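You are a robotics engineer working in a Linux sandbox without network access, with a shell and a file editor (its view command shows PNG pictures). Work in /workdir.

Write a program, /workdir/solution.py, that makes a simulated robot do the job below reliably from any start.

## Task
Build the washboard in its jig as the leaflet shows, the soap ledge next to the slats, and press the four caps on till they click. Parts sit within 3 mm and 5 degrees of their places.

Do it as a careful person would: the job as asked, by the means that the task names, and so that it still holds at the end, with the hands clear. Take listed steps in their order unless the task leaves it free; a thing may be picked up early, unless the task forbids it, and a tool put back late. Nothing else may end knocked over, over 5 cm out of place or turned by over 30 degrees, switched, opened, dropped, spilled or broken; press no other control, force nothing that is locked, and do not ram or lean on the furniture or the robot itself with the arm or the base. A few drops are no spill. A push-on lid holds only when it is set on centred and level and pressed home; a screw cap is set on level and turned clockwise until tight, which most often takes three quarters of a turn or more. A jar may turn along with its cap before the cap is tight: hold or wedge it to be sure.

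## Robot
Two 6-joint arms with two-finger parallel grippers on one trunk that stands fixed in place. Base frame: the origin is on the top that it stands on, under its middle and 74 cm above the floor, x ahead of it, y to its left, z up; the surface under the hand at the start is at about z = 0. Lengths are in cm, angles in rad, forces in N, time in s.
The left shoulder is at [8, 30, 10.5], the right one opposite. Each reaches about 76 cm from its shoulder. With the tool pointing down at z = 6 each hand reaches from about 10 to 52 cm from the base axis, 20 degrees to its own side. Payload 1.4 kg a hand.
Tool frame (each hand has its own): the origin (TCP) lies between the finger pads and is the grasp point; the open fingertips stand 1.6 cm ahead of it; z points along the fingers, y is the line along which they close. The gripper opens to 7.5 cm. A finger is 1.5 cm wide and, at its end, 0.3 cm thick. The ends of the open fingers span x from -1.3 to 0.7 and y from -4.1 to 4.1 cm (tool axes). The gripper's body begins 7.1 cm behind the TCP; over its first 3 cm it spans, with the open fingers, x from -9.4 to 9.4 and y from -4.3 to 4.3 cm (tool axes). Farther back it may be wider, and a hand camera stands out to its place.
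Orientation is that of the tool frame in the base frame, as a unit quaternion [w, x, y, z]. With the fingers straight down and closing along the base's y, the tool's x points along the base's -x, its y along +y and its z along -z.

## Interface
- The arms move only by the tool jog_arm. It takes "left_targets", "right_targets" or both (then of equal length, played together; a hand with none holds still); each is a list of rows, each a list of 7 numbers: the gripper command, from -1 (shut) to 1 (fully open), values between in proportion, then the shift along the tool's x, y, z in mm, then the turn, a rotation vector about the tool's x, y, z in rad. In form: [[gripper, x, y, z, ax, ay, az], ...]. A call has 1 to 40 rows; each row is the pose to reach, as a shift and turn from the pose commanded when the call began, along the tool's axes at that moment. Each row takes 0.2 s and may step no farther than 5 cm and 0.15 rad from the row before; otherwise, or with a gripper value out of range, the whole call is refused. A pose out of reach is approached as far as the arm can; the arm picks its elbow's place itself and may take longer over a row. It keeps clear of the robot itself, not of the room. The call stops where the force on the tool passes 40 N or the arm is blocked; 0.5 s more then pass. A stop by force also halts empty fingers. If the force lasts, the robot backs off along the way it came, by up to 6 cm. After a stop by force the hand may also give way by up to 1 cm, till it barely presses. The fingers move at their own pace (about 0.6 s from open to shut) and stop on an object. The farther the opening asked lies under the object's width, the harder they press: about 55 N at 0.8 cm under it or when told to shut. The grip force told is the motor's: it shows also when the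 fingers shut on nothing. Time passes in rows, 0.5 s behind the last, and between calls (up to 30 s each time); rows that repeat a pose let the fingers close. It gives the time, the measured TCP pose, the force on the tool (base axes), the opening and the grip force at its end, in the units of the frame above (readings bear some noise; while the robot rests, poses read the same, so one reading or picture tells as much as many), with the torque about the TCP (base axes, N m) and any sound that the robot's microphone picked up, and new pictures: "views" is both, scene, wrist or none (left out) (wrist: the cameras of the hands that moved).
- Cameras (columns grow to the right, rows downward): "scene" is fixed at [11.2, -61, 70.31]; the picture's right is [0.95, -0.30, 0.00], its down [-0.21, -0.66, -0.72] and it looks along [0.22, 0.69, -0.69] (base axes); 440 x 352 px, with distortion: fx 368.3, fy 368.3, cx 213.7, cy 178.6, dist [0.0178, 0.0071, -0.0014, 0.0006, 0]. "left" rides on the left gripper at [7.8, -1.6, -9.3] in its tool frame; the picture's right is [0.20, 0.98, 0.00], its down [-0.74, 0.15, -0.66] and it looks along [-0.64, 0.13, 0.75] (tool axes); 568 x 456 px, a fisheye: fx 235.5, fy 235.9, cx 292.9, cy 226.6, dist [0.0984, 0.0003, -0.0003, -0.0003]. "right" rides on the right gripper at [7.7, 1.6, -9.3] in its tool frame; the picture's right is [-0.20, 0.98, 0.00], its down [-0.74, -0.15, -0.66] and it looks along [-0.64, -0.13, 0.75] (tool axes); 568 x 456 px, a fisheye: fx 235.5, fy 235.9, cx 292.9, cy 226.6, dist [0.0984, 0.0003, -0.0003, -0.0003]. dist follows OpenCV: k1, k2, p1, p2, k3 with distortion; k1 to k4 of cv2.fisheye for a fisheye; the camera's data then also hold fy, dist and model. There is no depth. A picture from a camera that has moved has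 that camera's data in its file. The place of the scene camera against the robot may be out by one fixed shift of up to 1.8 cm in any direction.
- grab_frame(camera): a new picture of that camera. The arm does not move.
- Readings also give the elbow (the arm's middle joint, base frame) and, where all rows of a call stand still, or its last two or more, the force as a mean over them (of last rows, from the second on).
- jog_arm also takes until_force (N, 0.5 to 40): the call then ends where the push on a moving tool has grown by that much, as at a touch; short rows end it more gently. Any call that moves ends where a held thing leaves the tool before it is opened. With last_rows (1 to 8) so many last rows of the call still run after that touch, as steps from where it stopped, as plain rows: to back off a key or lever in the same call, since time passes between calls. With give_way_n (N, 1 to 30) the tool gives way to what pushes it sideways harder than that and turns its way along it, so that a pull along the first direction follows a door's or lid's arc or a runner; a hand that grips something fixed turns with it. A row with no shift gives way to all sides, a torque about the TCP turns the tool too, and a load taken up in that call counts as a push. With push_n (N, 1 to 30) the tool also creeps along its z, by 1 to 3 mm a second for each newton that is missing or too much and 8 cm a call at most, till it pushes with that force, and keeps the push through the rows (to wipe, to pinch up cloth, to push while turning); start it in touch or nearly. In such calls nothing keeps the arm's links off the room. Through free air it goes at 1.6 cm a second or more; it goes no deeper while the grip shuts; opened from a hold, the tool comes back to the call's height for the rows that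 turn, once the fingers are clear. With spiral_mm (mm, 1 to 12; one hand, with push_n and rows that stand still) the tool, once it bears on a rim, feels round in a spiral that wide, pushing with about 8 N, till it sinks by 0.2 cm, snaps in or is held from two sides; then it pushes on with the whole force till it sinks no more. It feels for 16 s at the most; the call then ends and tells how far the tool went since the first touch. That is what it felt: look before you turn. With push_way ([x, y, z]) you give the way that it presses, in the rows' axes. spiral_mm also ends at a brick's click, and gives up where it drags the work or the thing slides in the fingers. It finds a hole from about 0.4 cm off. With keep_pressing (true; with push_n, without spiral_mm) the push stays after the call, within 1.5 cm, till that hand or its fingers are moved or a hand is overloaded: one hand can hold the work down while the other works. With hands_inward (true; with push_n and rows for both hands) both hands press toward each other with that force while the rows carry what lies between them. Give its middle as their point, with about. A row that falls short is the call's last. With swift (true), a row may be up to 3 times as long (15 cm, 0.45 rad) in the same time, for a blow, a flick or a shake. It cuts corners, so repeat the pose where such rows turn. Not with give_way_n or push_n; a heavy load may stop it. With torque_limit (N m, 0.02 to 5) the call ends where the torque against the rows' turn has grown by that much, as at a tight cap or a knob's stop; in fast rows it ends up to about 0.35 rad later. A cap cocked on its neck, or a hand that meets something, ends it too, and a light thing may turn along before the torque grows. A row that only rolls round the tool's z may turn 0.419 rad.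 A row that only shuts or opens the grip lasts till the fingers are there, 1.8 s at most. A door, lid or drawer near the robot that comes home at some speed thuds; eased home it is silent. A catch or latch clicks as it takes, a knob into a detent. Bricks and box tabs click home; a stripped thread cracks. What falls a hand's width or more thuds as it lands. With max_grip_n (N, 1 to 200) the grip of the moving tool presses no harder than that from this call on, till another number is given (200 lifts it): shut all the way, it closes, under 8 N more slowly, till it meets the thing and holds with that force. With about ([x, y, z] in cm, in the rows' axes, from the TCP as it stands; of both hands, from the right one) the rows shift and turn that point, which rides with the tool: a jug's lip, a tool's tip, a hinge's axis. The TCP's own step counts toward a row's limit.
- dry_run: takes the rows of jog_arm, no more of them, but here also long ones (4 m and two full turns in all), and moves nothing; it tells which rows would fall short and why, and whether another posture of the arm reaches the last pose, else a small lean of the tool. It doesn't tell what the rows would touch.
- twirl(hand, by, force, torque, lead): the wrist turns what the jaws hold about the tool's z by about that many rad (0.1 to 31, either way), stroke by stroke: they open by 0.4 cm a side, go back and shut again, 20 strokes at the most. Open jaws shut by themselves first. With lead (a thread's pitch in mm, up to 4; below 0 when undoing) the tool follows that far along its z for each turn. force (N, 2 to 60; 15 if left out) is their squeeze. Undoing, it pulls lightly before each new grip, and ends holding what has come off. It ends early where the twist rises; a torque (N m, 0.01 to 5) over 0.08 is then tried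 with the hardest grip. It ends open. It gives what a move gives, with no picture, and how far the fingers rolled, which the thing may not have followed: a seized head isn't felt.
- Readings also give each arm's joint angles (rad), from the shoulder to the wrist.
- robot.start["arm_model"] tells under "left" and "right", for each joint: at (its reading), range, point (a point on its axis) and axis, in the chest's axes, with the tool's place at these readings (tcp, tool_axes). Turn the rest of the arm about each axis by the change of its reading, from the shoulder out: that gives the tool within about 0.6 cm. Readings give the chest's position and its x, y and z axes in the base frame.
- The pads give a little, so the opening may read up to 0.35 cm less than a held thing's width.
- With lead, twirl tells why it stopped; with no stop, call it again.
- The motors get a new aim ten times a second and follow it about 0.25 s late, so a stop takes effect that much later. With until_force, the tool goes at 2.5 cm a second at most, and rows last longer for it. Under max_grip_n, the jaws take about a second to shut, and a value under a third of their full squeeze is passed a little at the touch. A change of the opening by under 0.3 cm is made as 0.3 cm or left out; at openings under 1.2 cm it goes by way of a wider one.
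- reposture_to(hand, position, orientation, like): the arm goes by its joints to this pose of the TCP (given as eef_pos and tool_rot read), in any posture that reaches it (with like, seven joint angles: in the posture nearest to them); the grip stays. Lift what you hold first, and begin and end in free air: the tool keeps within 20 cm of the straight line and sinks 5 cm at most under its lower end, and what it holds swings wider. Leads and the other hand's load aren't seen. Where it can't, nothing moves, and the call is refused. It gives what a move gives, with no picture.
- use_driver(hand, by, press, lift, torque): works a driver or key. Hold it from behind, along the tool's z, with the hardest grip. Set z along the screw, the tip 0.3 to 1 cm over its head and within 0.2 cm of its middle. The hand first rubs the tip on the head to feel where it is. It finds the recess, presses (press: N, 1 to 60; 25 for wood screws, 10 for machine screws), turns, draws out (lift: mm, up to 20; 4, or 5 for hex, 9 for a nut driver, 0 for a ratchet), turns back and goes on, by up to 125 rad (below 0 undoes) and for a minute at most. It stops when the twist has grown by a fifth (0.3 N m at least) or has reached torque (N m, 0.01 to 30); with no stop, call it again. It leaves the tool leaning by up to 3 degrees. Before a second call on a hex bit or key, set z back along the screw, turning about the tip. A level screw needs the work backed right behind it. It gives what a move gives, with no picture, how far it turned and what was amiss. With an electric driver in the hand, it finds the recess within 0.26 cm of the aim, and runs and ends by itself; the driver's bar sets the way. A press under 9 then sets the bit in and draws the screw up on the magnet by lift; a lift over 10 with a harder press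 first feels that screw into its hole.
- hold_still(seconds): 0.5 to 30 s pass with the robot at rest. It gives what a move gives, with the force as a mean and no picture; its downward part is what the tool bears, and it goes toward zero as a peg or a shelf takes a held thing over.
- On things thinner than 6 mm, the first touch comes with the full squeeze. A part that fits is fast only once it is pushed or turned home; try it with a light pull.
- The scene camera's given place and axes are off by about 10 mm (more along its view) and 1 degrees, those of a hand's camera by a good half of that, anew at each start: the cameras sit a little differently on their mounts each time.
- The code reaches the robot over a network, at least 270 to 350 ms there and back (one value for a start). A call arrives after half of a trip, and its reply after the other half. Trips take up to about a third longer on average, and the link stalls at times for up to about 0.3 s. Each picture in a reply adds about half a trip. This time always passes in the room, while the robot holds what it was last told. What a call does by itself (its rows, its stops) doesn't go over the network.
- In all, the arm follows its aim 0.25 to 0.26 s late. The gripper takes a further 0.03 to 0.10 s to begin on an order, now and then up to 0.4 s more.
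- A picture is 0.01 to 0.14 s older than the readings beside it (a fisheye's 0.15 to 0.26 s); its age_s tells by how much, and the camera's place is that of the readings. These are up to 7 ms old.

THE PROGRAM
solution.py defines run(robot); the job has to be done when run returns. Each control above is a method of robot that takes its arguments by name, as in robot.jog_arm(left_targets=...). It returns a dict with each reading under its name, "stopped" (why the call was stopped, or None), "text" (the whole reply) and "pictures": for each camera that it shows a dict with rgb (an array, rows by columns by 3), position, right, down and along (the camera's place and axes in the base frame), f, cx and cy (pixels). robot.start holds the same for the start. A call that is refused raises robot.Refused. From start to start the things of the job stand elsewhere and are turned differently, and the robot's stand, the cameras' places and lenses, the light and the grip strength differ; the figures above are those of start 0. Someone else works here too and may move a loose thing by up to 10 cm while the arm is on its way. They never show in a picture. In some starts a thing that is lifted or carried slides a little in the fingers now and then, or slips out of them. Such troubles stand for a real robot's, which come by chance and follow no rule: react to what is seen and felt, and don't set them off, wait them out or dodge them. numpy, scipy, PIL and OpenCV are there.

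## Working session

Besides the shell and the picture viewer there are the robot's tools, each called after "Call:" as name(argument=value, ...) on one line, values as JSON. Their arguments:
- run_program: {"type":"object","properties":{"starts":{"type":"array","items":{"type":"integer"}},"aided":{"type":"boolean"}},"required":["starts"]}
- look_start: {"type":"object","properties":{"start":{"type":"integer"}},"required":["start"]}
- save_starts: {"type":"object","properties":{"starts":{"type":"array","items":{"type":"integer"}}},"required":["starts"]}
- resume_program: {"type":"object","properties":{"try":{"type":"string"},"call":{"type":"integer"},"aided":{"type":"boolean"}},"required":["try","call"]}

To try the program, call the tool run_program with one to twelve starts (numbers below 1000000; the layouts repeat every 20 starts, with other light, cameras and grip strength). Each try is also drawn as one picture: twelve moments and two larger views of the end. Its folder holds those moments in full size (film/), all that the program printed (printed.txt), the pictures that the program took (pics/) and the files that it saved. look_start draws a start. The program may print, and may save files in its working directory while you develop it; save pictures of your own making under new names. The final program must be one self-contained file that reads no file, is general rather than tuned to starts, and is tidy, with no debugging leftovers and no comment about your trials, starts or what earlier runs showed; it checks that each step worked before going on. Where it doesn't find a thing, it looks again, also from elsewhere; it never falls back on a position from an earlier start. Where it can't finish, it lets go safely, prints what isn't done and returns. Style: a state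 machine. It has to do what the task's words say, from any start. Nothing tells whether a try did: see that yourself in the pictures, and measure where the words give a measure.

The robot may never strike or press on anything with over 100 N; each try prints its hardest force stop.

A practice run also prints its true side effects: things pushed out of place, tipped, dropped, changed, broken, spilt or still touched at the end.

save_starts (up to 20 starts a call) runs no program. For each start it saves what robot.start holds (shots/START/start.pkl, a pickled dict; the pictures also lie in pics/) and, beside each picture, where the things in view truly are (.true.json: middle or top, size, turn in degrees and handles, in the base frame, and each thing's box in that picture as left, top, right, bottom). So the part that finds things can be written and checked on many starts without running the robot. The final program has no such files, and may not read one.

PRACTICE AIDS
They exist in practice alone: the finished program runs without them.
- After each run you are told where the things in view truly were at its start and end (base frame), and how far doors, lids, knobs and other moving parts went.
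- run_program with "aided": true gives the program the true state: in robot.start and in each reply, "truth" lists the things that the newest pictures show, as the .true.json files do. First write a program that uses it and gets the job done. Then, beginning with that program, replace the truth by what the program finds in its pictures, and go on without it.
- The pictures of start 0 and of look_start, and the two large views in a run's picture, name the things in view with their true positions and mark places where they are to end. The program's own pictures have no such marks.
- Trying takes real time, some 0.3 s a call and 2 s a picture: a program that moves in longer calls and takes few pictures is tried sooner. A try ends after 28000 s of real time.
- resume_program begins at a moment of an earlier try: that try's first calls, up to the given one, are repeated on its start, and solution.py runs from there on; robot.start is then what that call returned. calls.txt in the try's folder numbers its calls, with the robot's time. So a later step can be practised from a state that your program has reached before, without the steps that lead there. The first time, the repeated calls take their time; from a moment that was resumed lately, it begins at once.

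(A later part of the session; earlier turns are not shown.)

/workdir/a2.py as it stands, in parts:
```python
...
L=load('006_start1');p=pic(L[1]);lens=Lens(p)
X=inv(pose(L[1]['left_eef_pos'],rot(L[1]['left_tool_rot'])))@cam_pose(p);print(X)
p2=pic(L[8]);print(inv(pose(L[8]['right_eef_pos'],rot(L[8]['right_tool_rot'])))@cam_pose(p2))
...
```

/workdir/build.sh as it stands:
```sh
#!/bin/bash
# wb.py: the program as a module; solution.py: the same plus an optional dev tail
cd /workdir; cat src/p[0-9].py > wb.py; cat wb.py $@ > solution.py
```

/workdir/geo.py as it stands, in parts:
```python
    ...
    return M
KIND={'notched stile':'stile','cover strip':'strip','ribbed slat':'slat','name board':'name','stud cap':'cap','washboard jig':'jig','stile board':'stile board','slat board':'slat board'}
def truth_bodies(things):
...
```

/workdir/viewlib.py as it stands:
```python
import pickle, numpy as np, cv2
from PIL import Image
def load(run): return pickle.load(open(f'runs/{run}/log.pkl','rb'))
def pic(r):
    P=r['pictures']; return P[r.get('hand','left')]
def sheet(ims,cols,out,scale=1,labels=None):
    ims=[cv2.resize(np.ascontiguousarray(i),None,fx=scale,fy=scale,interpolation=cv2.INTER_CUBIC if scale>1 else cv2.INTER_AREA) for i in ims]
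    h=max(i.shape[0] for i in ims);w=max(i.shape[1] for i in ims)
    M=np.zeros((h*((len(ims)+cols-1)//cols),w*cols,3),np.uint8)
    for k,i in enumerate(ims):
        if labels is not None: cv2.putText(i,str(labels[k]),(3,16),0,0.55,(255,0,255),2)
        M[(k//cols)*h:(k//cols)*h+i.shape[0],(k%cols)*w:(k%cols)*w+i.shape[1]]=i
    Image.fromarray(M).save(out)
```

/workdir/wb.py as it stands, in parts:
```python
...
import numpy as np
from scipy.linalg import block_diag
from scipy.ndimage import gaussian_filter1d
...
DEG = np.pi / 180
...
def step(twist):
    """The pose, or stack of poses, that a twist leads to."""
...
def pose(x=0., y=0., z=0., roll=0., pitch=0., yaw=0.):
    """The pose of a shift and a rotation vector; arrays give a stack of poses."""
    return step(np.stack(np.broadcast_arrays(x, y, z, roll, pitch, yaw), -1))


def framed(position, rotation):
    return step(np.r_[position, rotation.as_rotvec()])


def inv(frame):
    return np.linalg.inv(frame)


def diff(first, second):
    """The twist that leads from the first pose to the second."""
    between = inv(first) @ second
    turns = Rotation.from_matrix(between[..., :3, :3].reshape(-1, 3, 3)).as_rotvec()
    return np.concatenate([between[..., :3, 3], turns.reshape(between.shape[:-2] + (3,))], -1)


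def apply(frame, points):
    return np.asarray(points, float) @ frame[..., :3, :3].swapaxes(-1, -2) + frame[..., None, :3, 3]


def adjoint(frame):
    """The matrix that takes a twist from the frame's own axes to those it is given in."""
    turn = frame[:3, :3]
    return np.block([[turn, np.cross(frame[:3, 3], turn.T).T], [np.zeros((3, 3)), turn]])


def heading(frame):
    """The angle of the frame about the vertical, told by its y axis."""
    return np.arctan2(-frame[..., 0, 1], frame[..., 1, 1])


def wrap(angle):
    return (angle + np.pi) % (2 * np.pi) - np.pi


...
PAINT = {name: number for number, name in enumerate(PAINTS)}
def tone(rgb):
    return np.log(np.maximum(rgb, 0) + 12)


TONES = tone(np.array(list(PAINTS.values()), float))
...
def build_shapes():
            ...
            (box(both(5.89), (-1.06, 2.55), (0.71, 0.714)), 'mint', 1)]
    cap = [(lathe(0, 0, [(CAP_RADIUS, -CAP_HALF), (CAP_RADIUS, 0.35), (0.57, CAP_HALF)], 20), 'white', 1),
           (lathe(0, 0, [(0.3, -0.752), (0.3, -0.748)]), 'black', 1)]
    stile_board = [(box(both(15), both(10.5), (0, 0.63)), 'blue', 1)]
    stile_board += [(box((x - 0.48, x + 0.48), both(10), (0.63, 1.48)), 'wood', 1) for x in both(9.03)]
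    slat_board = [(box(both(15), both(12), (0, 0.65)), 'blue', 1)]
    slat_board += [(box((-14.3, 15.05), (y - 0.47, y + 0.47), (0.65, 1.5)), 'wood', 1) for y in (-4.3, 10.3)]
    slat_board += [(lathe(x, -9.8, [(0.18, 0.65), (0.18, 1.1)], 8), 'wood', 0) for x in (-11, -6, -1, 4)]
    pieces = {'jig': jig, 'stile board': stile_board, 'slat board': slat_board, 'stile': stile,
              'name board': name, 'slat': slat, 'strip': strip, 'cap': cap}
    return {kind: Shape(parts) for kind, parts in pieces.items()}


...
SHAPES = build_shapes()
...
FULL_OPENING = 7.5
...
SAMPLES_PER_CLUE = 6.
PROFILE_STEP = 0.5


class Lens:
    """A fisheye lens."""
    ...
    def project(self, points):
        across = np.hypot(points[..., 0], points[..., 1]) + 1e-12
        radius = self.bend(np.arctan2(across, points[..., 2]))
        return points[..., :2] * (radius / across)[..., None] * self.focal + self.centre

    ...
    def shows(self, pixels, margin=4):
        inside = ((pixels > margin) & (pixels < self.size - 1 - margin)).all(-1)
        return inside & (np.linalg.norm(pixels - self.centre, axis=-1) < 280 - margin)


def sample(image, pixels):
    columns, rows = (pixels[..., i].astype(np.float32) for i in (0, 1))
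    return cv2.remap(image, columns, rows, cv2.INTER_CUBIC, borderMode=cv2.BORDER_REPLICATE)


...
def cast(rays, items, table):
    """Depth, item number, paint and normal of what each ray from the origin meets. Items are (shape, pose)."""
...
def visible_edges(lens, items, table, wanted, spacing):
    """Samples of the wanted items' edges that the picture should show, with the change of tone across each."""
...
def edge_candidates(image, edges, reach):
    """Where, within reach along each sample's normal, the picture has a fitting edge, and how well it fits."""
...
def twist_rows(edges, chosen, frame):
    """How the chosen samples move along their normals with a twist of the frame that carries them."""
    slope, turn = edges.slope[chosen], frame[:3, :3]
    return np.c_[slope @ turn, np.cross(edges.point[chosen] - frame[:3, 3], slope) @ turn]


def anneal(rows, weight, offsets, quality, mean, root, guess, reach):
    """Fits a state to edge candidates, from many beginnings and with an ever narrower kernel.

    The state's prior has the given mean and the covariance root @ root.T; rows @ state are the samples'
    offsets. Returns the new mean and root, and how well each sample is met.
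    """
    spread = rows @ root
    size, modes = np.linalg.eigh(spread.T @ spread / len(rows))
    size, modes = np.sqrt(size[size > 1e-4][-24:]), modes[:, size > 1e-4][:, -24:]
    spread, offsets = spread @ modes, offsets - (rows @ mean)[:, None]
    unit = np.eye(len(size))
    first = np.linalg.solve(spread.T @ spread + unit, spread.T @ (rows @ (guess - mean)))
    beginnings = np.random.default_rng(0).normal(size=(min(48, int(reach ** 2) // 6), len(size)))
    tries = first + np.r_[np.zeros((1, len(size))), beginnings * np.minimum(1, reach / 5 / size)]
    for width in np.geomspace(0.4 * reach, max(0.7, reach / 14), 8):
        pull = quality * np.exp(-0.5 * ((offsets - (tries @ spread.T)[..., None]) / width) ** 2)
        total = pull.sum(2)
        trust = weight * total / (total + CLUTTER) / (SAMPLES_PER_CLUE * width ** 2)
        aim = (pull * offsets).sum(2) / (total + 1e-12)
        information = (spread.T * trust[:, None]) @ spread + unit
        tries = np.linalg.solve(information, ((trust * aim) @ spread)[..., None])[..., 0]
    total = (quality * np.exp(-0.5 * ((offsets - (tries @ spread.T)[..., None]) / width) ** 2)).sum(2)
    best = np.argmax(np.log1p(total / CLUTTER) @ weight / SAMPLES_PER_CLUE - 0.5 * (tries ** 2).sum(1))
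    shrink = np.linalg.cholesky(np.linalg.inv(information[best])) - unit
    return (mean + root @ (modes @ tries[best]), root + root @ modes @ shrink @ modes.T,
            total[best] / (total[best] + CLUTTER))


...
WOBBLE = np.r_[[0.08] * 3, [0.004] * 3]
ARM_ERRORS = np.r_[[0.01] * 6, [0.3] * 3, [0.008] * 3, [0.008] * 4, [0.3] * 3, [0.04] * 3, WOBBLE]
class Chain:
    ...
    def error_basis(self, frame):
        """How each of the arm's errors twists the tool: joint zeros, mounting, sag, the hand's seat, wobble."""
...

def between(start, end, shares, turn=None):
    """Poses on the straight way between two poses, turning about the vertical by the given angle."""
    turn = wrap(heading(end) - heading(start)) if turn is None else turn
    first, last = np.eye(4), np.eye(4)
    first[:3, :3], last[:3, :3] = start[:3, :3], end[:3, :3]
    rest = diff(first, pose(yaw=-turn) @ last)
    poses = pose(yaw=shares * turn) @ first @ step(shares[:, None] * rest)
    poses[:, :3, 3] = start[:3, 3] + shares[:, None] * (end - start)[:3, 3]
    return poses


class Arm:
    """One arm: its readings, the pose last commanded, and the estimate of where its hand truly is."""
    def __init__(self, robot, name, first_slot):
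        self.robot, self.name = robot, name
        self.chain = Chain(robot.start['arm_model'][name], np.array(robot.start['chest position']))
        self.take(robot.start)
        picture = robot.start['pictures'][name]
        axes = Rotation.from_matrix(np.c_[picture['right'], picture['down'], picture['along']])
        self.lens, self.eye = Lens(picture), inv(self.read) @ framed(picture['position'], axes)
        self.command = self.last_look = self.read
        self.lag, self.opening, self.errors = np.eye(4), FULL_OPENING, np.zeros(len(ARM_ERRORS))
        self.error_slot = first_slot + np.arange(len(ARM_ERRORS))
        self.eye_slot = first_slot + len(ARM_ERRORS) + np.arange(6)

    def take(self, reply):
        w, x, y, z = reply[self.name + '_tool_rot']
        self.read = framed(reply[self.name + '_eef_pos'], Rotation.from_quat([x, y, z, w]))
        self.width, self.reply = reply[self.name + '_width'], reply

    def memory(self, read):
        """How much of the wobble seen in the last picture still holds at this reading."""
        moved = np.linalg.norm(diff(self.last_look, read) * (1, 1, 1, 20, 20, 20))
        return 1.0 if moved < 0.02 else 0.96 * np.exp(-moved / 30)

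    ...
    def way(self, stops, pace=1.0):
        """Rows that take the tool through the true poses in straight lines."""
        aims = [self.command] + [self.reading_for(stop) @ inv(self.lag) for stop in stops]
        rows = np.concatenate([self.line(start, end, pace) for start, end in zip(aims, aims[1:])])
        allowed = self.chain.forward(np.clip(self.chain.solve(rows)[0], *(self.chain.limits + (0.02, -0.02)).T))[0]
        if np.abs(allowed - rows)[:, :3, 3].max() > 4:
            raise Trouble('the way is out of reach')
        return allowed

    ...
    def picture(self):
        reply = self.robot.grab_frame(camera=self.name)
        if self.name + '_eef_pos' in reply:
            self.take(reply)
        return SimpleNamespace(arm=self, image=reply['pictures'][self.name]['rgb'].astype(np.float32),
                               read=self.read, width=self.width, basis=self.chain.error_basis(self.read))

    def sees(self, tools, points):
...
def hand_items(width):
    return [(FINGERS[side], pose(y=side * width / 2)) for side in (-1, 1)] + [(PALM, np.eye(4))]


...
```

View /workdir/v/a.png

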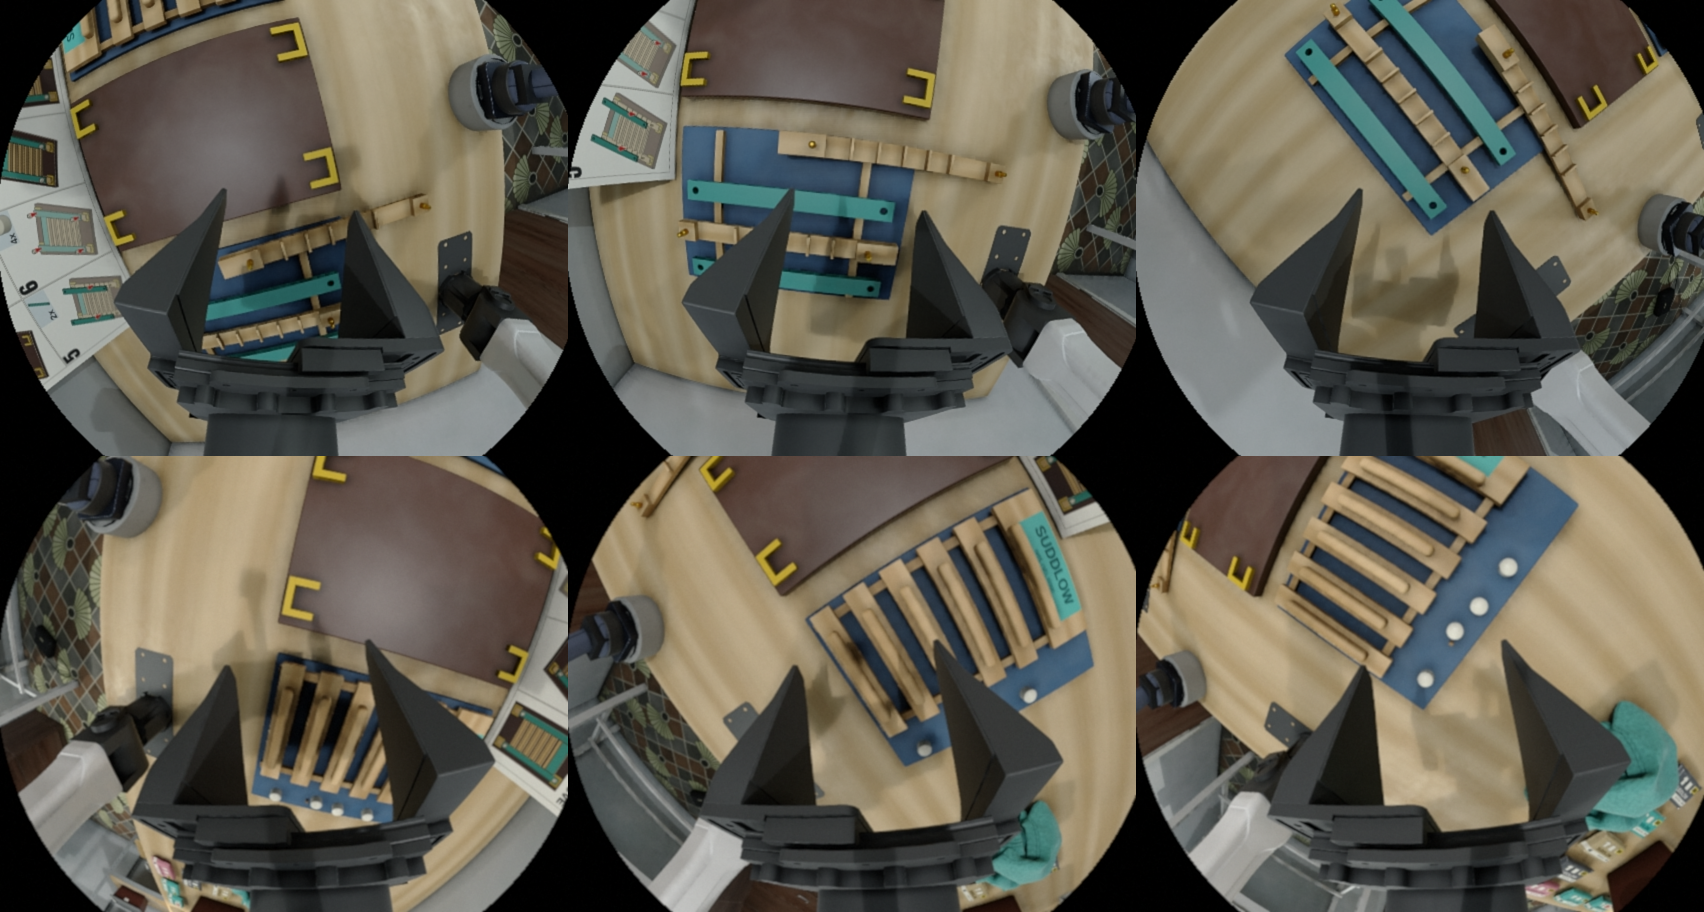

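```bash
cd /workdir && python - <<'EOF'
p='/workdir/src/p4.py';s=open(p).read()
s=s.replace("""        picture = robot.start['pictures'][name]
        axes = Rotation.from_matrix(np.c_[picture['right'], picture['down'], picture['along']])
        self.lens, self.eye = Lens(picture), inv(self.read) @ framed(picture['position'], axes)
""","""        self.lens = Lens(robot.start['pictures'][name])
        self.eye = self.stated_eye = inv(self.read) @ camera_pose(robot.start['pictures'][name])
""")
s=s.replace("""        reply = self.robot.grab_frame(camera=self.name)
        if self.name + '_eef_pos' in reply:
            self.take(reply)
        return SimpleNamespace(arm=self, image=reply['pictures'][self.name]['rgb'].astype(np.float32),
                               read=self.read, width=self.width, basis=self.chain.error_basis(self.read))
""","""        picture = self.robot.grab_frame(camera=self.name)['pictures'][self.name]
        self.read = camera_pose(picture) @ inv(self.stated_eye)
        return SimpleNamespace(arm=self, image=picture['rgb'].astype(np.float32), read=self.read, width=self.width,
                               basis=self.chain.error_basis(self.read))
""")
s=s.replace("""def between(""","""def camera_pose(picture):
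    return framed(picture['position'], Rotation.from_matrix(np.c_[picture['right'], picture['down'], picture['along']]))


def between(""")
s=s.replace("(0.02, -0.02)","(0.1, -0.1)").replace(".max() > 4:",".max() > 7:")
open(p,'w').write(s)
p='/workdir/src/p2.py';s=open(p).read()
s=s.replace("""    size, modes = np.sqrt(size[size > 1e-4][-24:]), modes[:, size > 1e-4][:, -24:]
""","""    strong = np.flatnonzero(size > 1e-5)[-14 if reach > FINE_REACH else 0:]
    size, modes = np.sqrt(size[strong]), modes[:, strong]
""").replace("PROFILE_STEP = 0.5\n","PROFILE_STEP = 0.5\nFINE_REACH, WIDE_REACH = 4, 30\n")
open(p,'w').write(s)
EOF
cat > src/p5.py <<'EOF'


# ---------------------------------------------------------------- searching a picture

CELL = 0.25
BENCH = np.array([[4., -64.], [62., 52.]])
LOOKALIKE = {'wood': ('wood', 'table'), 'blue': ('blue',), 'teal': ('teal', 'mint'), 'plate': ('plate',),
             'yellow': ('yellow',), 'white': ('white',)}


def grain(tones):
    """Strength and direction of the edges in a map, as two channels of the doubled angle."""
    down, right = np.gradient(cv2.GaussianBlur(tones, (0, 0), 0.6), axis=(0, 1))
    pair = np.dstack([(right ** 2 - down ** 2).sum(2), 2 * (right * down).sum(2)])
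    return cv2.GaussianBlur(pair / (np.linalg.norm(pair, axis=2, keepdims=True) + 0.01), (0, 0), 1.0)


def paint_shares(tones):
    """For each group of look-alike paints, how likely it is that a cell shows it."""
    miss = tones[..., None, :] - TONES
    light = miss.mean(-1)
    likely = np.exp(-0.5 * (3 * miss.var(-1) / 0.12 ** 2 + (light / np.where(light < 0, 0.5, 0.35)) ** 2))
    likely /= likely.sum(-1, keepdims=True) + 0.01
    return np.dstack([likely[..., [PAINT[name] for name in names]].sum(-1) for names in LOOKALIKE.values()])


@functools.cache
def template(kind):
    """The weights of the paint and edge channels for the top view of a kind of part."""
    shape = SHAPES[kind]
    half = int(np.hypot(*shape.high[:2]) / CELL) + 5
    y, x = (np.indices((2 * half + 1,) * 2) - half) * CELL
    rays = np.c_[x.ravel(), y.ravel(), np.full(x.size, -500.)] / 500
    depth, who, paint, _ = (values.reshape(*x.shape, -1)[..., 0]
                            for values in cast(rays, [(shape, pose(z=-500))], pose(z=-501)))
    ring = (cv2.dilate(np.uint8(who == 0), np.ones((7, 7))) > 0) & (who < 0)
    masks = np.dstack([np.isin(paint, [PAINT[name] for name in names]) & (who == 0) for names in LOOKALIKE.values()])
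    areas = masks.sum((0, 1))
    paints = (masks / np.maximum(areas, 1) - ring[..., None] / ring.sum()) * np.sqrt(areas) / np.sqrt(areas).sum()
    edges = grain(np.dstack([0.4 * depth, TONES[paint]]))
    return np.dstack([paints, 2 * edges / np.linalg.norm(edges, axis=2).sum()]).astype(np.float32)


def top_view(view, height, corners, scenery):
    """Paint and edge channels of the picture laid onto a level plane, blank where the scenery hides it."""
    y, x = np.mgrid[corners[0, 1]:corners[1, 1]:CELL, corners[0, 0]:corners[1, 0]:CELL]
    local = apply(inv(view.camera), np.dstack([x, y, np.full(x.shape, height)]))
    pixels, distance = view.arm.lens.project(local), np.linalg.norm(local, axis=2)
    tones = tone(sample(cv2.GaussianBlur(view.image, (0, 0), 0.8), pixels))
    rays = (local / distance[..., None])[::2, ::2]
    hidden = (cast(rays.reshape(-1, 3), scenery, inv(view.camera))[1] >= 0).reshape(rays.shape[:2])
    hidden = cv2.resize(cv2.dilate(np.uint8(hidden), np.ones((2, 2))), x.shape[::-1]) > 0
    shown = view.arm.lens.shows(pixels) & ~hidden & (distance < 3 * (view.camera[2, 3] - height))
    return (np.dstack([paint_shares(tones), grain(tones)]) * shown[..., None]).astype(np.float32)


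def matches(channels, kind, yaws, count):
    """The best few (x, y, yaw) of the kind's template in the channels, in cm from their corner."""
    weights = template(kind)
    used = np.flatnonzero(np.abs(weights).sum((0, 1)) > 0)
    size, half = len(weights), len(weights) // 2
    full = [cv2.getOptimalDFTSize(side + half) for side in channels.shape[:2]]
    spectra = rfft2(channels[..., used], full, axes=(0, 1))
    scores = []
    for yaw in yaws:
        spin = cv2.getRotationMatrix2D((half, half), -yaw / DEG, 1)
        turned = np.dstack([cv2.warpAffine(weights[..., k], spin, (size, size)) for k in used])
        turned[..., -2:] = turned[..., -2:] @ pose(yaw=2 * yaw)[:2, :2].T
        score = irfft2((spectra * rfft2(turned[::-1, ::-1], full, axes=(0, 1))).sum(2), full)
        scores.append(score[half:half + channels.shape[0], half:half + channels.shape[1]])
    scores, found = np.array(scores), []
    for _ in range(count):
        turn, row, column = np.unravel_index(scores.argmax(), scores.shape)
        if scores[turn, row, column] < 0.25:
            break
        found.append((column * CELL, row * CELL, yaws[turn], scores[turn, row, column]))
        alike = np.abs(wrap(yaws - yaws[turn])) < 12 * DEG
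        scores[alike, max(0, row - 6):row + 7, max(0, column - 6):column + 7] = 0
    return found


# ---------------------------------------------------------------- the estimate of the scene

FIXTURES = ('jig', 'stile board', 'slat board')
INVENTORY = {'jig': 1, 'stile board': 1, 'slat board': 1, 'strip': 2, 'name board': 1, 'stile': 2, 'slat': 5, 'cap': 4}
EYE_ERRORS = np.r_[[0.55] * 3, [0.006] * 3]
DRIFT = np.array([0.01, 0.01, 0.002, 1e-4, 1e-4, 5e-4])


class Body:
    """A thing in the scene. Its pose is None till it is found, and is given in the tool's axes while it is held."""

    def __init__(self, kind, first_slot):
        self.kind, self.shape, self.slot = kind, SHAPES[kind], first_slot + np.arange(6)
        self.pose = self.holder = self.match = None
        self.steady = False


class World:
    """All things and both arms' errors, with their joint covariance."""

    def __init__(self, robot):
        own = np.r_[ARM_ERRORS, EYE_ERRORS]
        self.arms = [Arm(robot, name, number * len(own)) for number, name in enumerate(('left', 'right'))]
        kinds = [kind for kind, count in INVENTORY.items() for _ in range(count)]
        self.bodies = [Body(kind, 2 * len(own) + 6 * number) for number, kind in enumerate(kinds)]
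        self.cov = np.diag(np.r_[own, own, np.ones(6 * len(kinds))] ** 2)

    def of_kind(self, kind):
        return [body for body in self.bodies if body.kind == kind]

    def known(self):
        return [body for body in self.bodies if body.pose is not None]

    def fade(self, slot, keep, spread):
        self.cov[slot] *= keep
        self.cov[:, slot] *= keep
        self.cov[slot, slot] += np.square(spread)

    def put(self, body, frame, spread, holder=None):
        body.pose, body.holder, body.steady = frame, holder, False
        self.fade(body.slot, 0, spread)

    def loosen(self, body, spread):
        body.steady = False
        self.fade(body.slot, 1, spread)

    def prior(self):
        return np.zeros(len(self.cov)), np.linalg.cholesky(self.cov + 1e-12 * np.eye(len(self.cov)))

    def commit(self, view, belief):
        state, root = belief
        for arm in self.arms:
            arm.errors, arm.eye = arm.errors + state[arm.error_slot], arm.eye @ step(state[arm.eye_slot])
        for body in self.known():
            body.pose = body.pose @ step(state[body.slot])
        self.cov = root @ root.T
        view.camera = self.layout(view, 0 * state)[0]

    def layout(self, view, state):
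        """The camera's pose, and the hand and the known bodies in its axes, with the state added."""
        arm = view.arm
        eye = arm.eye @ step(state[arm.eye_slot])
        camera = view.read @ step(view.basis @ (arm.errors + state[arm.error_slot])) @ eye
        items = [(shape, inv(eye) @ frame) for shape, frame in hand_items(view.width)]
        items += [(body.shape, inv(eye if body.holder else camera) @ body.pose @ step(state[body.slot]))
                  for body in self.known()]
        return camera, items

    def fit(self, view, belief, group):
        """Matches the group's edges, or with no group the fingers', from coarse to fine. Returns the new belief."""
        arm, owners = view.arm, [None] * 3 + self.known()
        wanted = [owners.index(body) for body in group] or [0, 1]
        fitted, reach = belief, WIDE_REACH
        for body in group:
            body.match = SimpleNamespace(size=0, support=0, evidence=0)
        while True:
            camera, items = self.layout(view, fitted[0])
            edges = visible_edges(arm.lens, items, inv(camera), wanted, 3 if reach < 8 else 5)
            if len(edges.item) < 8:
                return belief
            rows = np.zeros((len(edges.item), len(self.cov)))
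            rows[:, arm.eye_slot] = -twist_rows(edges, slice(None), np.eye(4))
            for number in wanted if group else ():
                chosen, body = edges.item == number, owners[number]
                rows[np.ix_(chosen, body.slot)] = twist_rows(edges, chosen, items[number][1])
                if not body.holder:
                    carried = rows[np.ix_(chosen, arm.eye_slot)] @ adjoint(inv(arm.eye)) @ view.basis
                    rows[np.ix_(chosen, arm.error_slot)] = carried
            doubt = np.percentile(np.linalg.norm(rows @ belief[1], axis=1), 80)
            reach = reach if reach == FINE_REACH else int(np.clip(3 * doubt, FINE_REACH + 2, reach))
            offsets, quality = edge_candidates(view.image, edges, reach)
            *fitted, met = anneal(rows, edges.weight, offsets + (rows @ fitted[0])[:, None], quality,
                                  *belief, fitted[0], reach)
            if reach == FINE_REACH:
                break
            reach = max(FINE_REACH, reach // 3)
        view.edges, view.met = edges, met
        for number, body in zip(wanted, group):
            weight = edges.weight * (edges.item == number)
            body.match = SimpleNamespace(size=weight.sum(), support=weight @ met / (weight.sum() + 1e-9),
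                                         evidence=weight @ (met - 0.4))
        return fitted

    def look(self, arm):
        """Takes a picture and brings the estimate up to date with it."""
        view = arm.picture()
        keep = arm.memory(view.read)
        arm.errors[-6:] *= keep
        arm.last_look = view.read
        self.fade(arm.error_slot[-6:], keep, WOBBLE * np.sqrt(1 - keep ** 2))
        for body in self.known():
            self.fade(body.slot, 1, DRIFT)
        belief = self.prior()
        if view.width > FULL_OPENING - 0.2:
            belief = self.fit(view, belief, [])
        steady = [body for body in self.known() if body.steady]
        if steady:
            belief = self.fit(view, belief, steady)
        for body in self.known():
            if not body.steady:
                fitted = self.fit(view, belief, [body])
                if body.match.support > 0.45:
                    belief, body.steady = fitted, not body.holder and body.match.size > 15
        self.commit(view, belief)
        return view

    def locate(self, view, body, guesses, spread):
        """Fits the body from each guess and keeps the best fit, if it is good. Returns whether it was."""
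        before, results = (body.pose, body.holder, body.steady, self.cov.copy()), []
        for guess in guesses:
            self.put(body, guess, spread, body.holder)
            results.append((self.fit(view, self.prior(), [body]), guess, body.match))
        if results:
            belief, body.pose, body.match = max(results, key=lambda result: result[2].evidence)
            if body.match.support > 0.5 and body.match.size > 0.3 * self.full_size(view, body):
                self.commit(view, belief)
                body.steady = not body.holder
                return True
        body.pose, body.holder, body.steady, self.cov = before
        return False

    def full_size(self, view, body):
        """About how many edge samples the body's outline would give if nothing hid it."""
        middle = (view.arm.eye if body.holder else view.camera)[:3, 3] - body.pose[:3, 3]
        return 2 * (body.shape.high - body.shape.low)[:2].sum() * view.arm.lens.focal[0] / np.linalg.norm(middle) / 3
EOF
sed -i 's/^from scipy.linalg import block_diag/from scipy.fft import irfft2, rfft2/' src/p1.py
cat > dv.py <<'EOF'
import pickle,time,json,sys
from viewlib import *
import wb
from wb import *
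np.set_printoptions(suppress=True,precision=2,linewidth=200)
KIND={'notched stile':'stile','cover strip':'strip','ribbed slat':'slat','name board':'name board','stud cap':'cap','washboard jig':'jig','stile board':'stile board','slat board':'slat board'}
def true_pose(t):
    k=KIND[t['name']];x,y,z=t['centre']
    z={'cap':z,'slat':z-.8,'name board':z-.8,'stile':z-1.68,'strip':z-.48}.get(k,0)
    return k,pose(x,y,z,yaw=np.radians(t['yaw']+(0 if k in('slat','name board') else 90)))
def truths(L):
    th={}
    for n,k,r in L:
        for t in r.get('truth',[]):
            if t['name'] in KIND: th[(t['name'],tuple(t['centre']))]=t
    return [true_pose(t) for t in th.values()]
class Fake:
    """hands out the logged pictures"""
    def __init__(s,L): s.start=L[0][2];s.L=L;s.i=0
    def grab_frame(s,camera): return s.L[s.i][2]
def looks(L,W,R):
    for i,(n,k,r) in enumerate(L):
        if n=='grab_frame':
            R.i=i;yield W.arms[k['camera']=='right']
        elif 'left_eef_pos' in r:
            for a in W.arms: a.take(r)
def overlay(W,view,scale=1.5,wanted=None):
    cam,items=W.layout(view,np.zeros(len(W.cov)))
    E=visible_edges(view.arm.lens,items,inv(cam),wanted or list(range(len(items))),3)
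    at,q=edge_candidates(view.image,E,4);tot=(q*np.exp(-.5*(at/.7)**2)).sum(1)
    im=cv2.resize(view.image.astype(np.uint8),None,fx=scale,fy=scale,interpolation=cv2.INTER_CUBIC)
    for p,t in zip(E.pixel,tot):
        x,y=((p+.5)*scale-.5).round().astype(int);im[y:y+2,x:x+2]=(0,255,0) if t>.12 else (255,0,0)
    return im
def show(T): d=diff(np.eye(4),T);return np.r_[T[:3,3],np.degrees([np.arcsin(T[2,1]),-np.arcsin(T[2,0]),heading(T)])]
EOF
cat > t4.py <<'EOF'
from dv import *
L=load(sys.argv[1]);R=Fake(L);W=World(R);TR=truths(L);ims=[];chs=[]
for a in looks(L,W,R):
    t=time.time();view=W.look(a);print('look',a.name,round(time.time()-t,2),a.eye[:3,3]-a.stated_eye[:3,3],[(b.kind,int(b.match.size),round(b.match.support,2)) for b in W.known()])
    for kind in INVENTORY:
      for b in W.of_kind(kind):
        if b.pose is not None: continue
        t=time.time()
        fix=kind in FIXTURES
        z={'jig':1.8,'stile board':.7,'slat board':.7,'cap':1.8}.get(kind,2.5)
        _,items=W.layout(view,np.zeros(len(W.cov)))
        scen=items[:3]+[it for it,o in zip(items[3:],W.known()) if o.kind not in FIXTURES or fix]
        ch=top_view(view,z,BENCH,scen);t1=time.time()
        yaws=np.radians(np.arange(-45,46,3) if fix else [0] if kind=='cap' else np.arange(-180,180,4) if kind in('stile','name board') else np.arange(-90,90,4))
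        M=matches(ch,kind,yaws,3);t2=time.time()
        G=[pose(x+BENCH[0,0],y+BENCH[0,1],0 if fix else 1.6,yaw=w) for x,y,w,s in M]
        sp=[1.5,1.5,.01,5e-4,5e-4,.06] if fix else [.4,.4,.3,.01,.01,.001] if kind=='cap' else [.6,.5,.5,.03,.05,.04]
        ok=W.locate(view,b,G,np.array(sp))
        print('  ',kind,[np.round([x+4,y-64,np.degrees(w),s],2).tolist() for x,y,w,s in M],ok,show(b.pose) if ok else '',b.match and (int(b.match.size),round(b.match.support,2)),'t %.2f %.2f %.2f'%(t1-t,t2-t1,time.time()-t2))
        if not ok: break
    ims.append(overlay(W,view,1))
for k,T in TR:
    c=[b for b in W.of_kind(k) if b.pose is not None]
    if c: b=min(c,key=lambda b:np.linalg.norm(b.pose[:3,3]-T[:3,3]));print(k,show(T),show(b.pose)-show(T))
    else: print(k,'missing')
sheet(ims,3,'v/a.png')
EOF
./build.sh; python t4.py 008_start10
```

```text
look left 0.06 [ 0.3  -0.   -0.12] []
   jig [[38.5, -1.5, 3.0, 1.38], [38.75, -4.0, 0.0, 0.85], [38.75, -5.75, 3.0, 0.75]] True [38.83 -2.32  0.    0.    0.    1.03] (494, np.float64(0.69)) t 0.24 0.30 0.23
   stile board [[38.75, 22.25, 0.0, 0.3], [39.75, -26.75, 0.0, 0.27], [38.75, 8.5, 0.0, 0.27]] True [38.76 22.14  0.   -0.   -0.    0.69] (116, np.float64(0.58)) t 0.18 0.29 0.12
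   slat board [[39.75, -28.0, 0.0, 0.46], [39.75, -25.75, 0.0, 0.46], [41.5, -28.0, 0.0, 0.43]] True [ 39.52 -28.36  -0.    -0.     0.     1.02] (287, np.float64(0.5)) t 0.17 0.29 0.15
   strip [[40.5, -13.5, 2.0, 1.16], [38.75, -13.5, 2.0, 1.1], [38.75, 19.5, 2.0, 1.07]] True [38.75 19.49  1.65 -0.06  0.33  1.07] (139, np.float64(0.62)) t 0.16 0.31 0.11
   strip [[40.5, -13.5, 2.0, 1.17], [38.75, -13.5, 2.0, 1.12], [40.25, -15.5, 2.0, 1.08]] False  (157, np.float64(0.47)) t 0.19 0.32 0.11
   name board [[37.0, -18.0, 176.0, 0.74], [47.25, -17.75, -172.0, 0.74], [45.25, -13.25, -4.0, 0.68]] False  (240, np.float64(0.46)) t 0.16 0.59 0.13
   stile [[39.5, -13.5, 0.0, 1.53], [39.25, -13.5, -180.0, 1.52], [37.75, -13.5, 0.0, 1.46]] False  (239, np.float64(0.42)) t 0.18 0.75 0.19
   slat [[45.25, -13.25, 2.0, 1.47], [38.75, -13.5, 2.0, 1.41], [37.0, -13.5, 2.0, 1.4]] True [ 38.97 -13.72   1.26   0.56  -0.57   1.12] (86, np.float64(0.66)) t 0.17 0.30 0.12
   slat [[31.75, 13.0, 6.0, 1.28], [33.5, 13.25, 6.0, 1.16], [30.25, 9.5, 2.0, 1.07]] True [31.61 13.21  1.87 -1.15 -0.16  4.49] (156, np.float64(0.5)) t 0.21 0.30 0.12
   slat [[30.5, 9.5, 2.0, 1.06], [32.25, 9.5, 2.0, 1.02], [28.75, 9.25, 2.0, 0.98]] True [30.53  9.45  1.69  0.1  -0.13  2.14] (57, np.float64(0.52)) t 0.19 0.30 0.11
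   slat [[45.5, -16.25, 10.0, 0.82], [43.0, -16.5, -2.0, 0.79], [46.5, -14.5, 22.0, 0.74]] False  (104, np.float64(0.34)) t 0.22 0.29 0.11
   cap [[55.25, -15.5, 0.0, 0.79], [40.25, -18.25, 0.0, 0.67], [61.0, -11.5, 0.0, 0.66]] False  (16, np.float64(0.49)) t 0.18 0.01 0.03
look left 0.11 [ 0.29 -0.01 -0.12] [('jig', 263, np.float64(0.55)), ('stile board', 327, np.float64(0.71)), ('slat board', 0, np.float64(0.0)), ('strip', 162, np.float64(0.77)), ('slat', 0, np.float64(0.0)), ('slat', 129, np.float64(0.53)), ('slat', 117, np.float64(0.35))]
   strip [[38.75, 29.75, -2.0, 0.97], [37.0, 30.0, -2.0, 0.83], [26.0, 30.25, -2.0, 0.79]] True [38.79 30.07  1.56 -0.2  -0.49 -0.32] (145, np.float64(0.51)) t 0.19 0.32 0.11
   name board [[49.25, 17.5, -88.0, 0.8], [51.0, 17.5, 88.0, 0.77], [45.25, 17.5, 92.0, 0.65]] False  (176, np.float64(0.47)) t 0.19 0.59 0.14
   stile [[39.0, 24.75, 0.0, 1.06], [38.75, 24.75, -180.0, 1.02], [36.25, 24.75, -180.0, 0.98]] True [38.89 24.93  1.62  0.85 -0.09  0.09] (229, np.float64(0.68)) t 0.18 0.66 0.18
   stile [[39.0, 9.75, -176.0, 0.62], [39.0, 9.75, 4.0, 0.61], [48.25, 10.5, -4.0, 0.57]] False  (199, np.float64(0.3)) t 0.18 0.66 0.17
   slat [[45.0, 10.0, 2.0, 0.98], [46.75, 10.25, 2.0, 0.87], [43.25, 10.0, 6.0, 0.83]] True [44.92 10.03  1.44 -0.04 -0.09  0.61] (73, np.float64(0.52)) t 0.18 0.28 0.10
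   slat [[17.75, 21.25, -42.0, 0.62], [22.5, 1.25, -90.0, 0.59], [23.25, 23.5, -90.0, 0.59]] False  (104, np.float64(0.43)) t 0.23 0.29 0.11
   cap [[21.5, 13.25, 0.0, 0.77], [61.0, 18.5, 0.0, 0.64], [25.75, 5.0, 0.0, 0.61]] False  (20, np.float64(0.45)) t 0.19 0.01 0.04
look left 0.15 [ 0.28 -0.01 -0.11] [('jig', 103, np.float64(0.6)), ('stile board', 252, np.float64(0.8)), ('slat board', 0, np.float64(0.0)), ('strip', 218, np.float64(0.41)), ('strip', 180, np.float64(0.79)), ('stile', 287, np.float64(0.7)), ('slat', 0, np.float64(0.0)), ('slat', 156, np.float64(0.34)), ('slat', 118, np.float64(0.23)), ('slat', 36, np.float64(0.36))]
   name board [[39.0, 21.0, -180.0, 0.65], [39.25, 29.75, 0.0, 0.61], [37.25, 21.0, -180.0, 0.59]] False  (78, np.float64(0.21)) t 0.18 0.57 0.12
   stile [[38.5, 33.75, -180.0, 0.82], [38.5, 33.75, 0.0, 0.81], [40.25, 33.75, 0.0, 0.75]] False  (279, np.float64(0.2)) t 0.19 0.67 0.19
   slat [[27.75, 40.5, -54.0, 0.77], [26.5, 42.25, -54.0, 0.74], [35.25, 33.75, -2.0, 0.73]] False  (108, np.float64(0.44)) t 0.18 0.26 0.08
   cap [[21.5, 13.5, 0.0, 0.86], [9.75, 21.25, 0.0, 0.58], [24.5, 40.75, 0.0, 0.57]] False  (16, np.float64(0.5)) t 0.20 0.01 0.03
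look right 0.22 [-0.28 -0.22  0.52] [('jig', 305, np.float64(0.7)), ('stile board', 0, np.float64(0.0)), ('slat board', 331, np.float64(0.45)), ('strip', 0, np.float64(0.0)), ('strip', 0, np.float64(0.0)), ('stile', 0, np.float64(0.0)), ('slat', 80, np.float64(0.6)), ('slat', 0, np.float64(0.0)), ('slat', 13, np.float64(0.07)), ('slat', 4, np.float64(0.05))]
   name board [[27.5, -25.0, -92.0, 1.07], [27.75, -25.0, 88.0, 1.05], [32.25, -25.0, 88.0, 1.04]] False  (150, np.float64(0.43)) t 0.22 0.55 0.13
   stile [[26.0, -30.5, 88.0, 1.05], [26.0, -30.5, -92.0, 1.03], [26.0, -19.5, -88.0, 1.0]] False  (195, np.float64(0.5)) t 0.19 0.67 0.18
   slat [[26.25, -25.0, -90.0, 1.98], [30.5, -25.0, -90.0, 1.89], [26.25, -25.0, 86.0, 1.72]] True [ 26.17 -25.     1.96   0.14  -0.89  89.65] (103, np.float64(0.73)) t 0.20 0.30 0.11
   cap [[9.75, -28.75, 0.0, 0.73], [54.5, -19.5, 0.0, 0.69], [32.75, -33.25, 0.0, 0.67]] False  (15, np.float64(0.43)) t 0.23 0.01 0.03
look right 0.13 [-0.31 -0.2   0.5 ] [('jig', 250, np.float64(0.53)), ('stile board', 0, np.float64(0.0)), ('slat board', 511, np.float64(0.54)), ('strip', 0, np.float64(0.0)), ('strip', 0, np.float64(0.0)), ('stile', 0, np.float64(0.0)), ('slat', 136, np.float64(0.32)), ('slat', 0, np.float64(0.0)), ('slat', 14, np.float64(0.14)), ('slat', 0, np.float64(0.0)), ('slat', 114, np.float64(0.78))]
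   name board [[49.5, -25.25, -92.0, 1.72], [49.5, -22.5, -92.0, 1.36], [49.5, -25.25, -80.0, 1.26]] True [ 49.85 -25.32   1.68  -0.56   1.68 -88.82] (151, np.float64(0.75)) t 0.20 0.57 0.14
   stile [[30.75, -31.0, -88.0, 0.97], [30.75, -30.75, 92.0, 0.97], [30.25, -19.75, -88.0, 0.95]] False  (234, np.float64(0.43)) t 0.18 0.62 0.19
   cap [[27.5, -38.25, 0.0, 1.61], [42.75, -38.25, 0.0, 1.51], [9.5, -21.25, 0.0, 0.75]] True [ 42.67 -38.12   1.54   0.    -0.    -0.  ] (22, np.float64(0.6)) t 0.19 0.01 0.04
   cap [[27.5, -38.25, 0.0, 1.61], [9.75, -21.25, 0.0, 0.76], [56.75, -22.25, 0.0, 0.73]] True [ 27.55 -38.21   1.59   0.02  -0.01   0.  ] (15, np.float64(0.7)) t 0.21 0.01 0.04
   cap [[9.5, -21.25, 0.0, 0.76], [56.75, -22.25, 0.0, 0.73], [30.75, -33.5, 0.0, 0.67]] False  (17, np.float64(0.46)) t 0.20 0.01 0.04
look right 0.13 [-0.32 -0.2   0.5 ] [('jig', 116, np.float64(0.19)), ('stile board', 0, np.float64(0.0)), ('slat board', 435, np.float64(0.18)), ('strip', 0, np.float64(0.0)), ('strip', 0, np.float64(0.0)), ('name board', 61, np.float64(0.47)), ('stile', 0, np.float64(0.0)), ('slat', 98, np.float64(0.45)), ('slat', 0, np.float64(0.0)), ('slat', 0, np.float64(0.0)), ('slat', 0, np.float64(0.0)), ('slat', 122, np.float64(0.34)), ('cap', 28, np.float64(0.18)), ('cap', 21, np.float64(0.18))]
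   stile [[35.25, -20.75, -92.0, 0.89], [39.0, -20.75, -88.0, 0.88], [39.0, -20.75, 92.0, 0.87]] False  (276, np.float64(0.34)) t 0.20 0.65 0.22
   cap [[37.75, -39.0, 0.0, 1.75], [34.25, -38.5, 0.0, 1.64], [42.75, -39.25, 0.0, 1.25]] True [ 34.14 -38.61   1.59   0.01   0.    -0.  ] (24, np.float64(0.62)) t 0.19 0.01 0.04
   cap [[37.75, -39.0, 0.0, 1.76], [42.75, -39.25, 0.0, 1.37], [27.5, -39.25, 0.0, 1.16]] False  (21, np.float64(0.46)) t 0.21 0.01 0.04
stile [38.8  25.1   1.62  0.   -0.   -0.  ] [ 0.05 -0.17  0.05  0.19  0.02 -0.12]
strip [38.8  30.3   1.62  0.   -0.   -0.  ] [ 0.05 -0.16 -0.1  -0.22 -0.18 -0.22]
stile [  25.6    13.3     1.22    0.     -0.   -179.  ] [ 13.25  11.63   0.45   0.19   0.02 178.88]
strip [38.8  19.9   1.62  0.   -0.   -0.  ] [ 0.02 -0.14 -0.08  1.36  0.04 -0.12]
slat [ 26.2 -25.    1.6   0.    0.  -90. ] [ -0.13  -0.21   0.04   0.92   0.35 179.85]
slat [ 30.6 -25.    1.6   0.    0.  -90. ] [ -4.53  -0.21   0.04   0.92   0.35 179.85]
slat [ 35.  -25.    1.6   0.    0.  -90. ] [ -8.93  -0.21   0.04   0.92   0.35 179.85]
slat [ 39.4 -25.    1.6   0.    0.  -90. ] [-0.89 11.06 -0.53  0.03  0.18 89.75]
slat [ 43.8 -25.    1.6   0.    0.  -90. ] [-5.29 11.06 -0.53  0.03  0.18 89.75]
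name board [ 50.1 -25.    1.6   0.    0.  -90. ] [-0.18 -0.28  0.11 -0.63  1.77  1.29]
cap [ 27.8 -37.8   1.6   0.   -0.  180. ] [  -0.17   -0.46   -0.08    0.02    0.   -180.  ]
cap [ 34.2 -37.3   1.6   0.   -0.  109. ] [  -0.06   -1.31   -0.01    0.01    0.   -109.  ]
cap [ 37.8 -37.8   1.6   0.   -0.  180. ] [  -3.66   -0.81   -0.01    0.01    0.   -180.  ]
cap [ 42.8 -37.8   1.6   0.   -0.  180. ] [  -0.01   -0.33   -0.11    0.01   -0.   -180.  ]
slat board [ 38.8 -28.    0.    0.   -0.   -0. ] [-0.06 -0.24 -0.    0.    0.   -0.05]
stile board [38.8 22.5  0.   0.  -0.  -0. ] [ 0.05 -0.17 -0.   -0.    0.   -0.21]
jig [38.5 -2.   0.   0.  -0.  -0. ] [-0.03 -0.21  0.    0.   -0.   -0.12]
```

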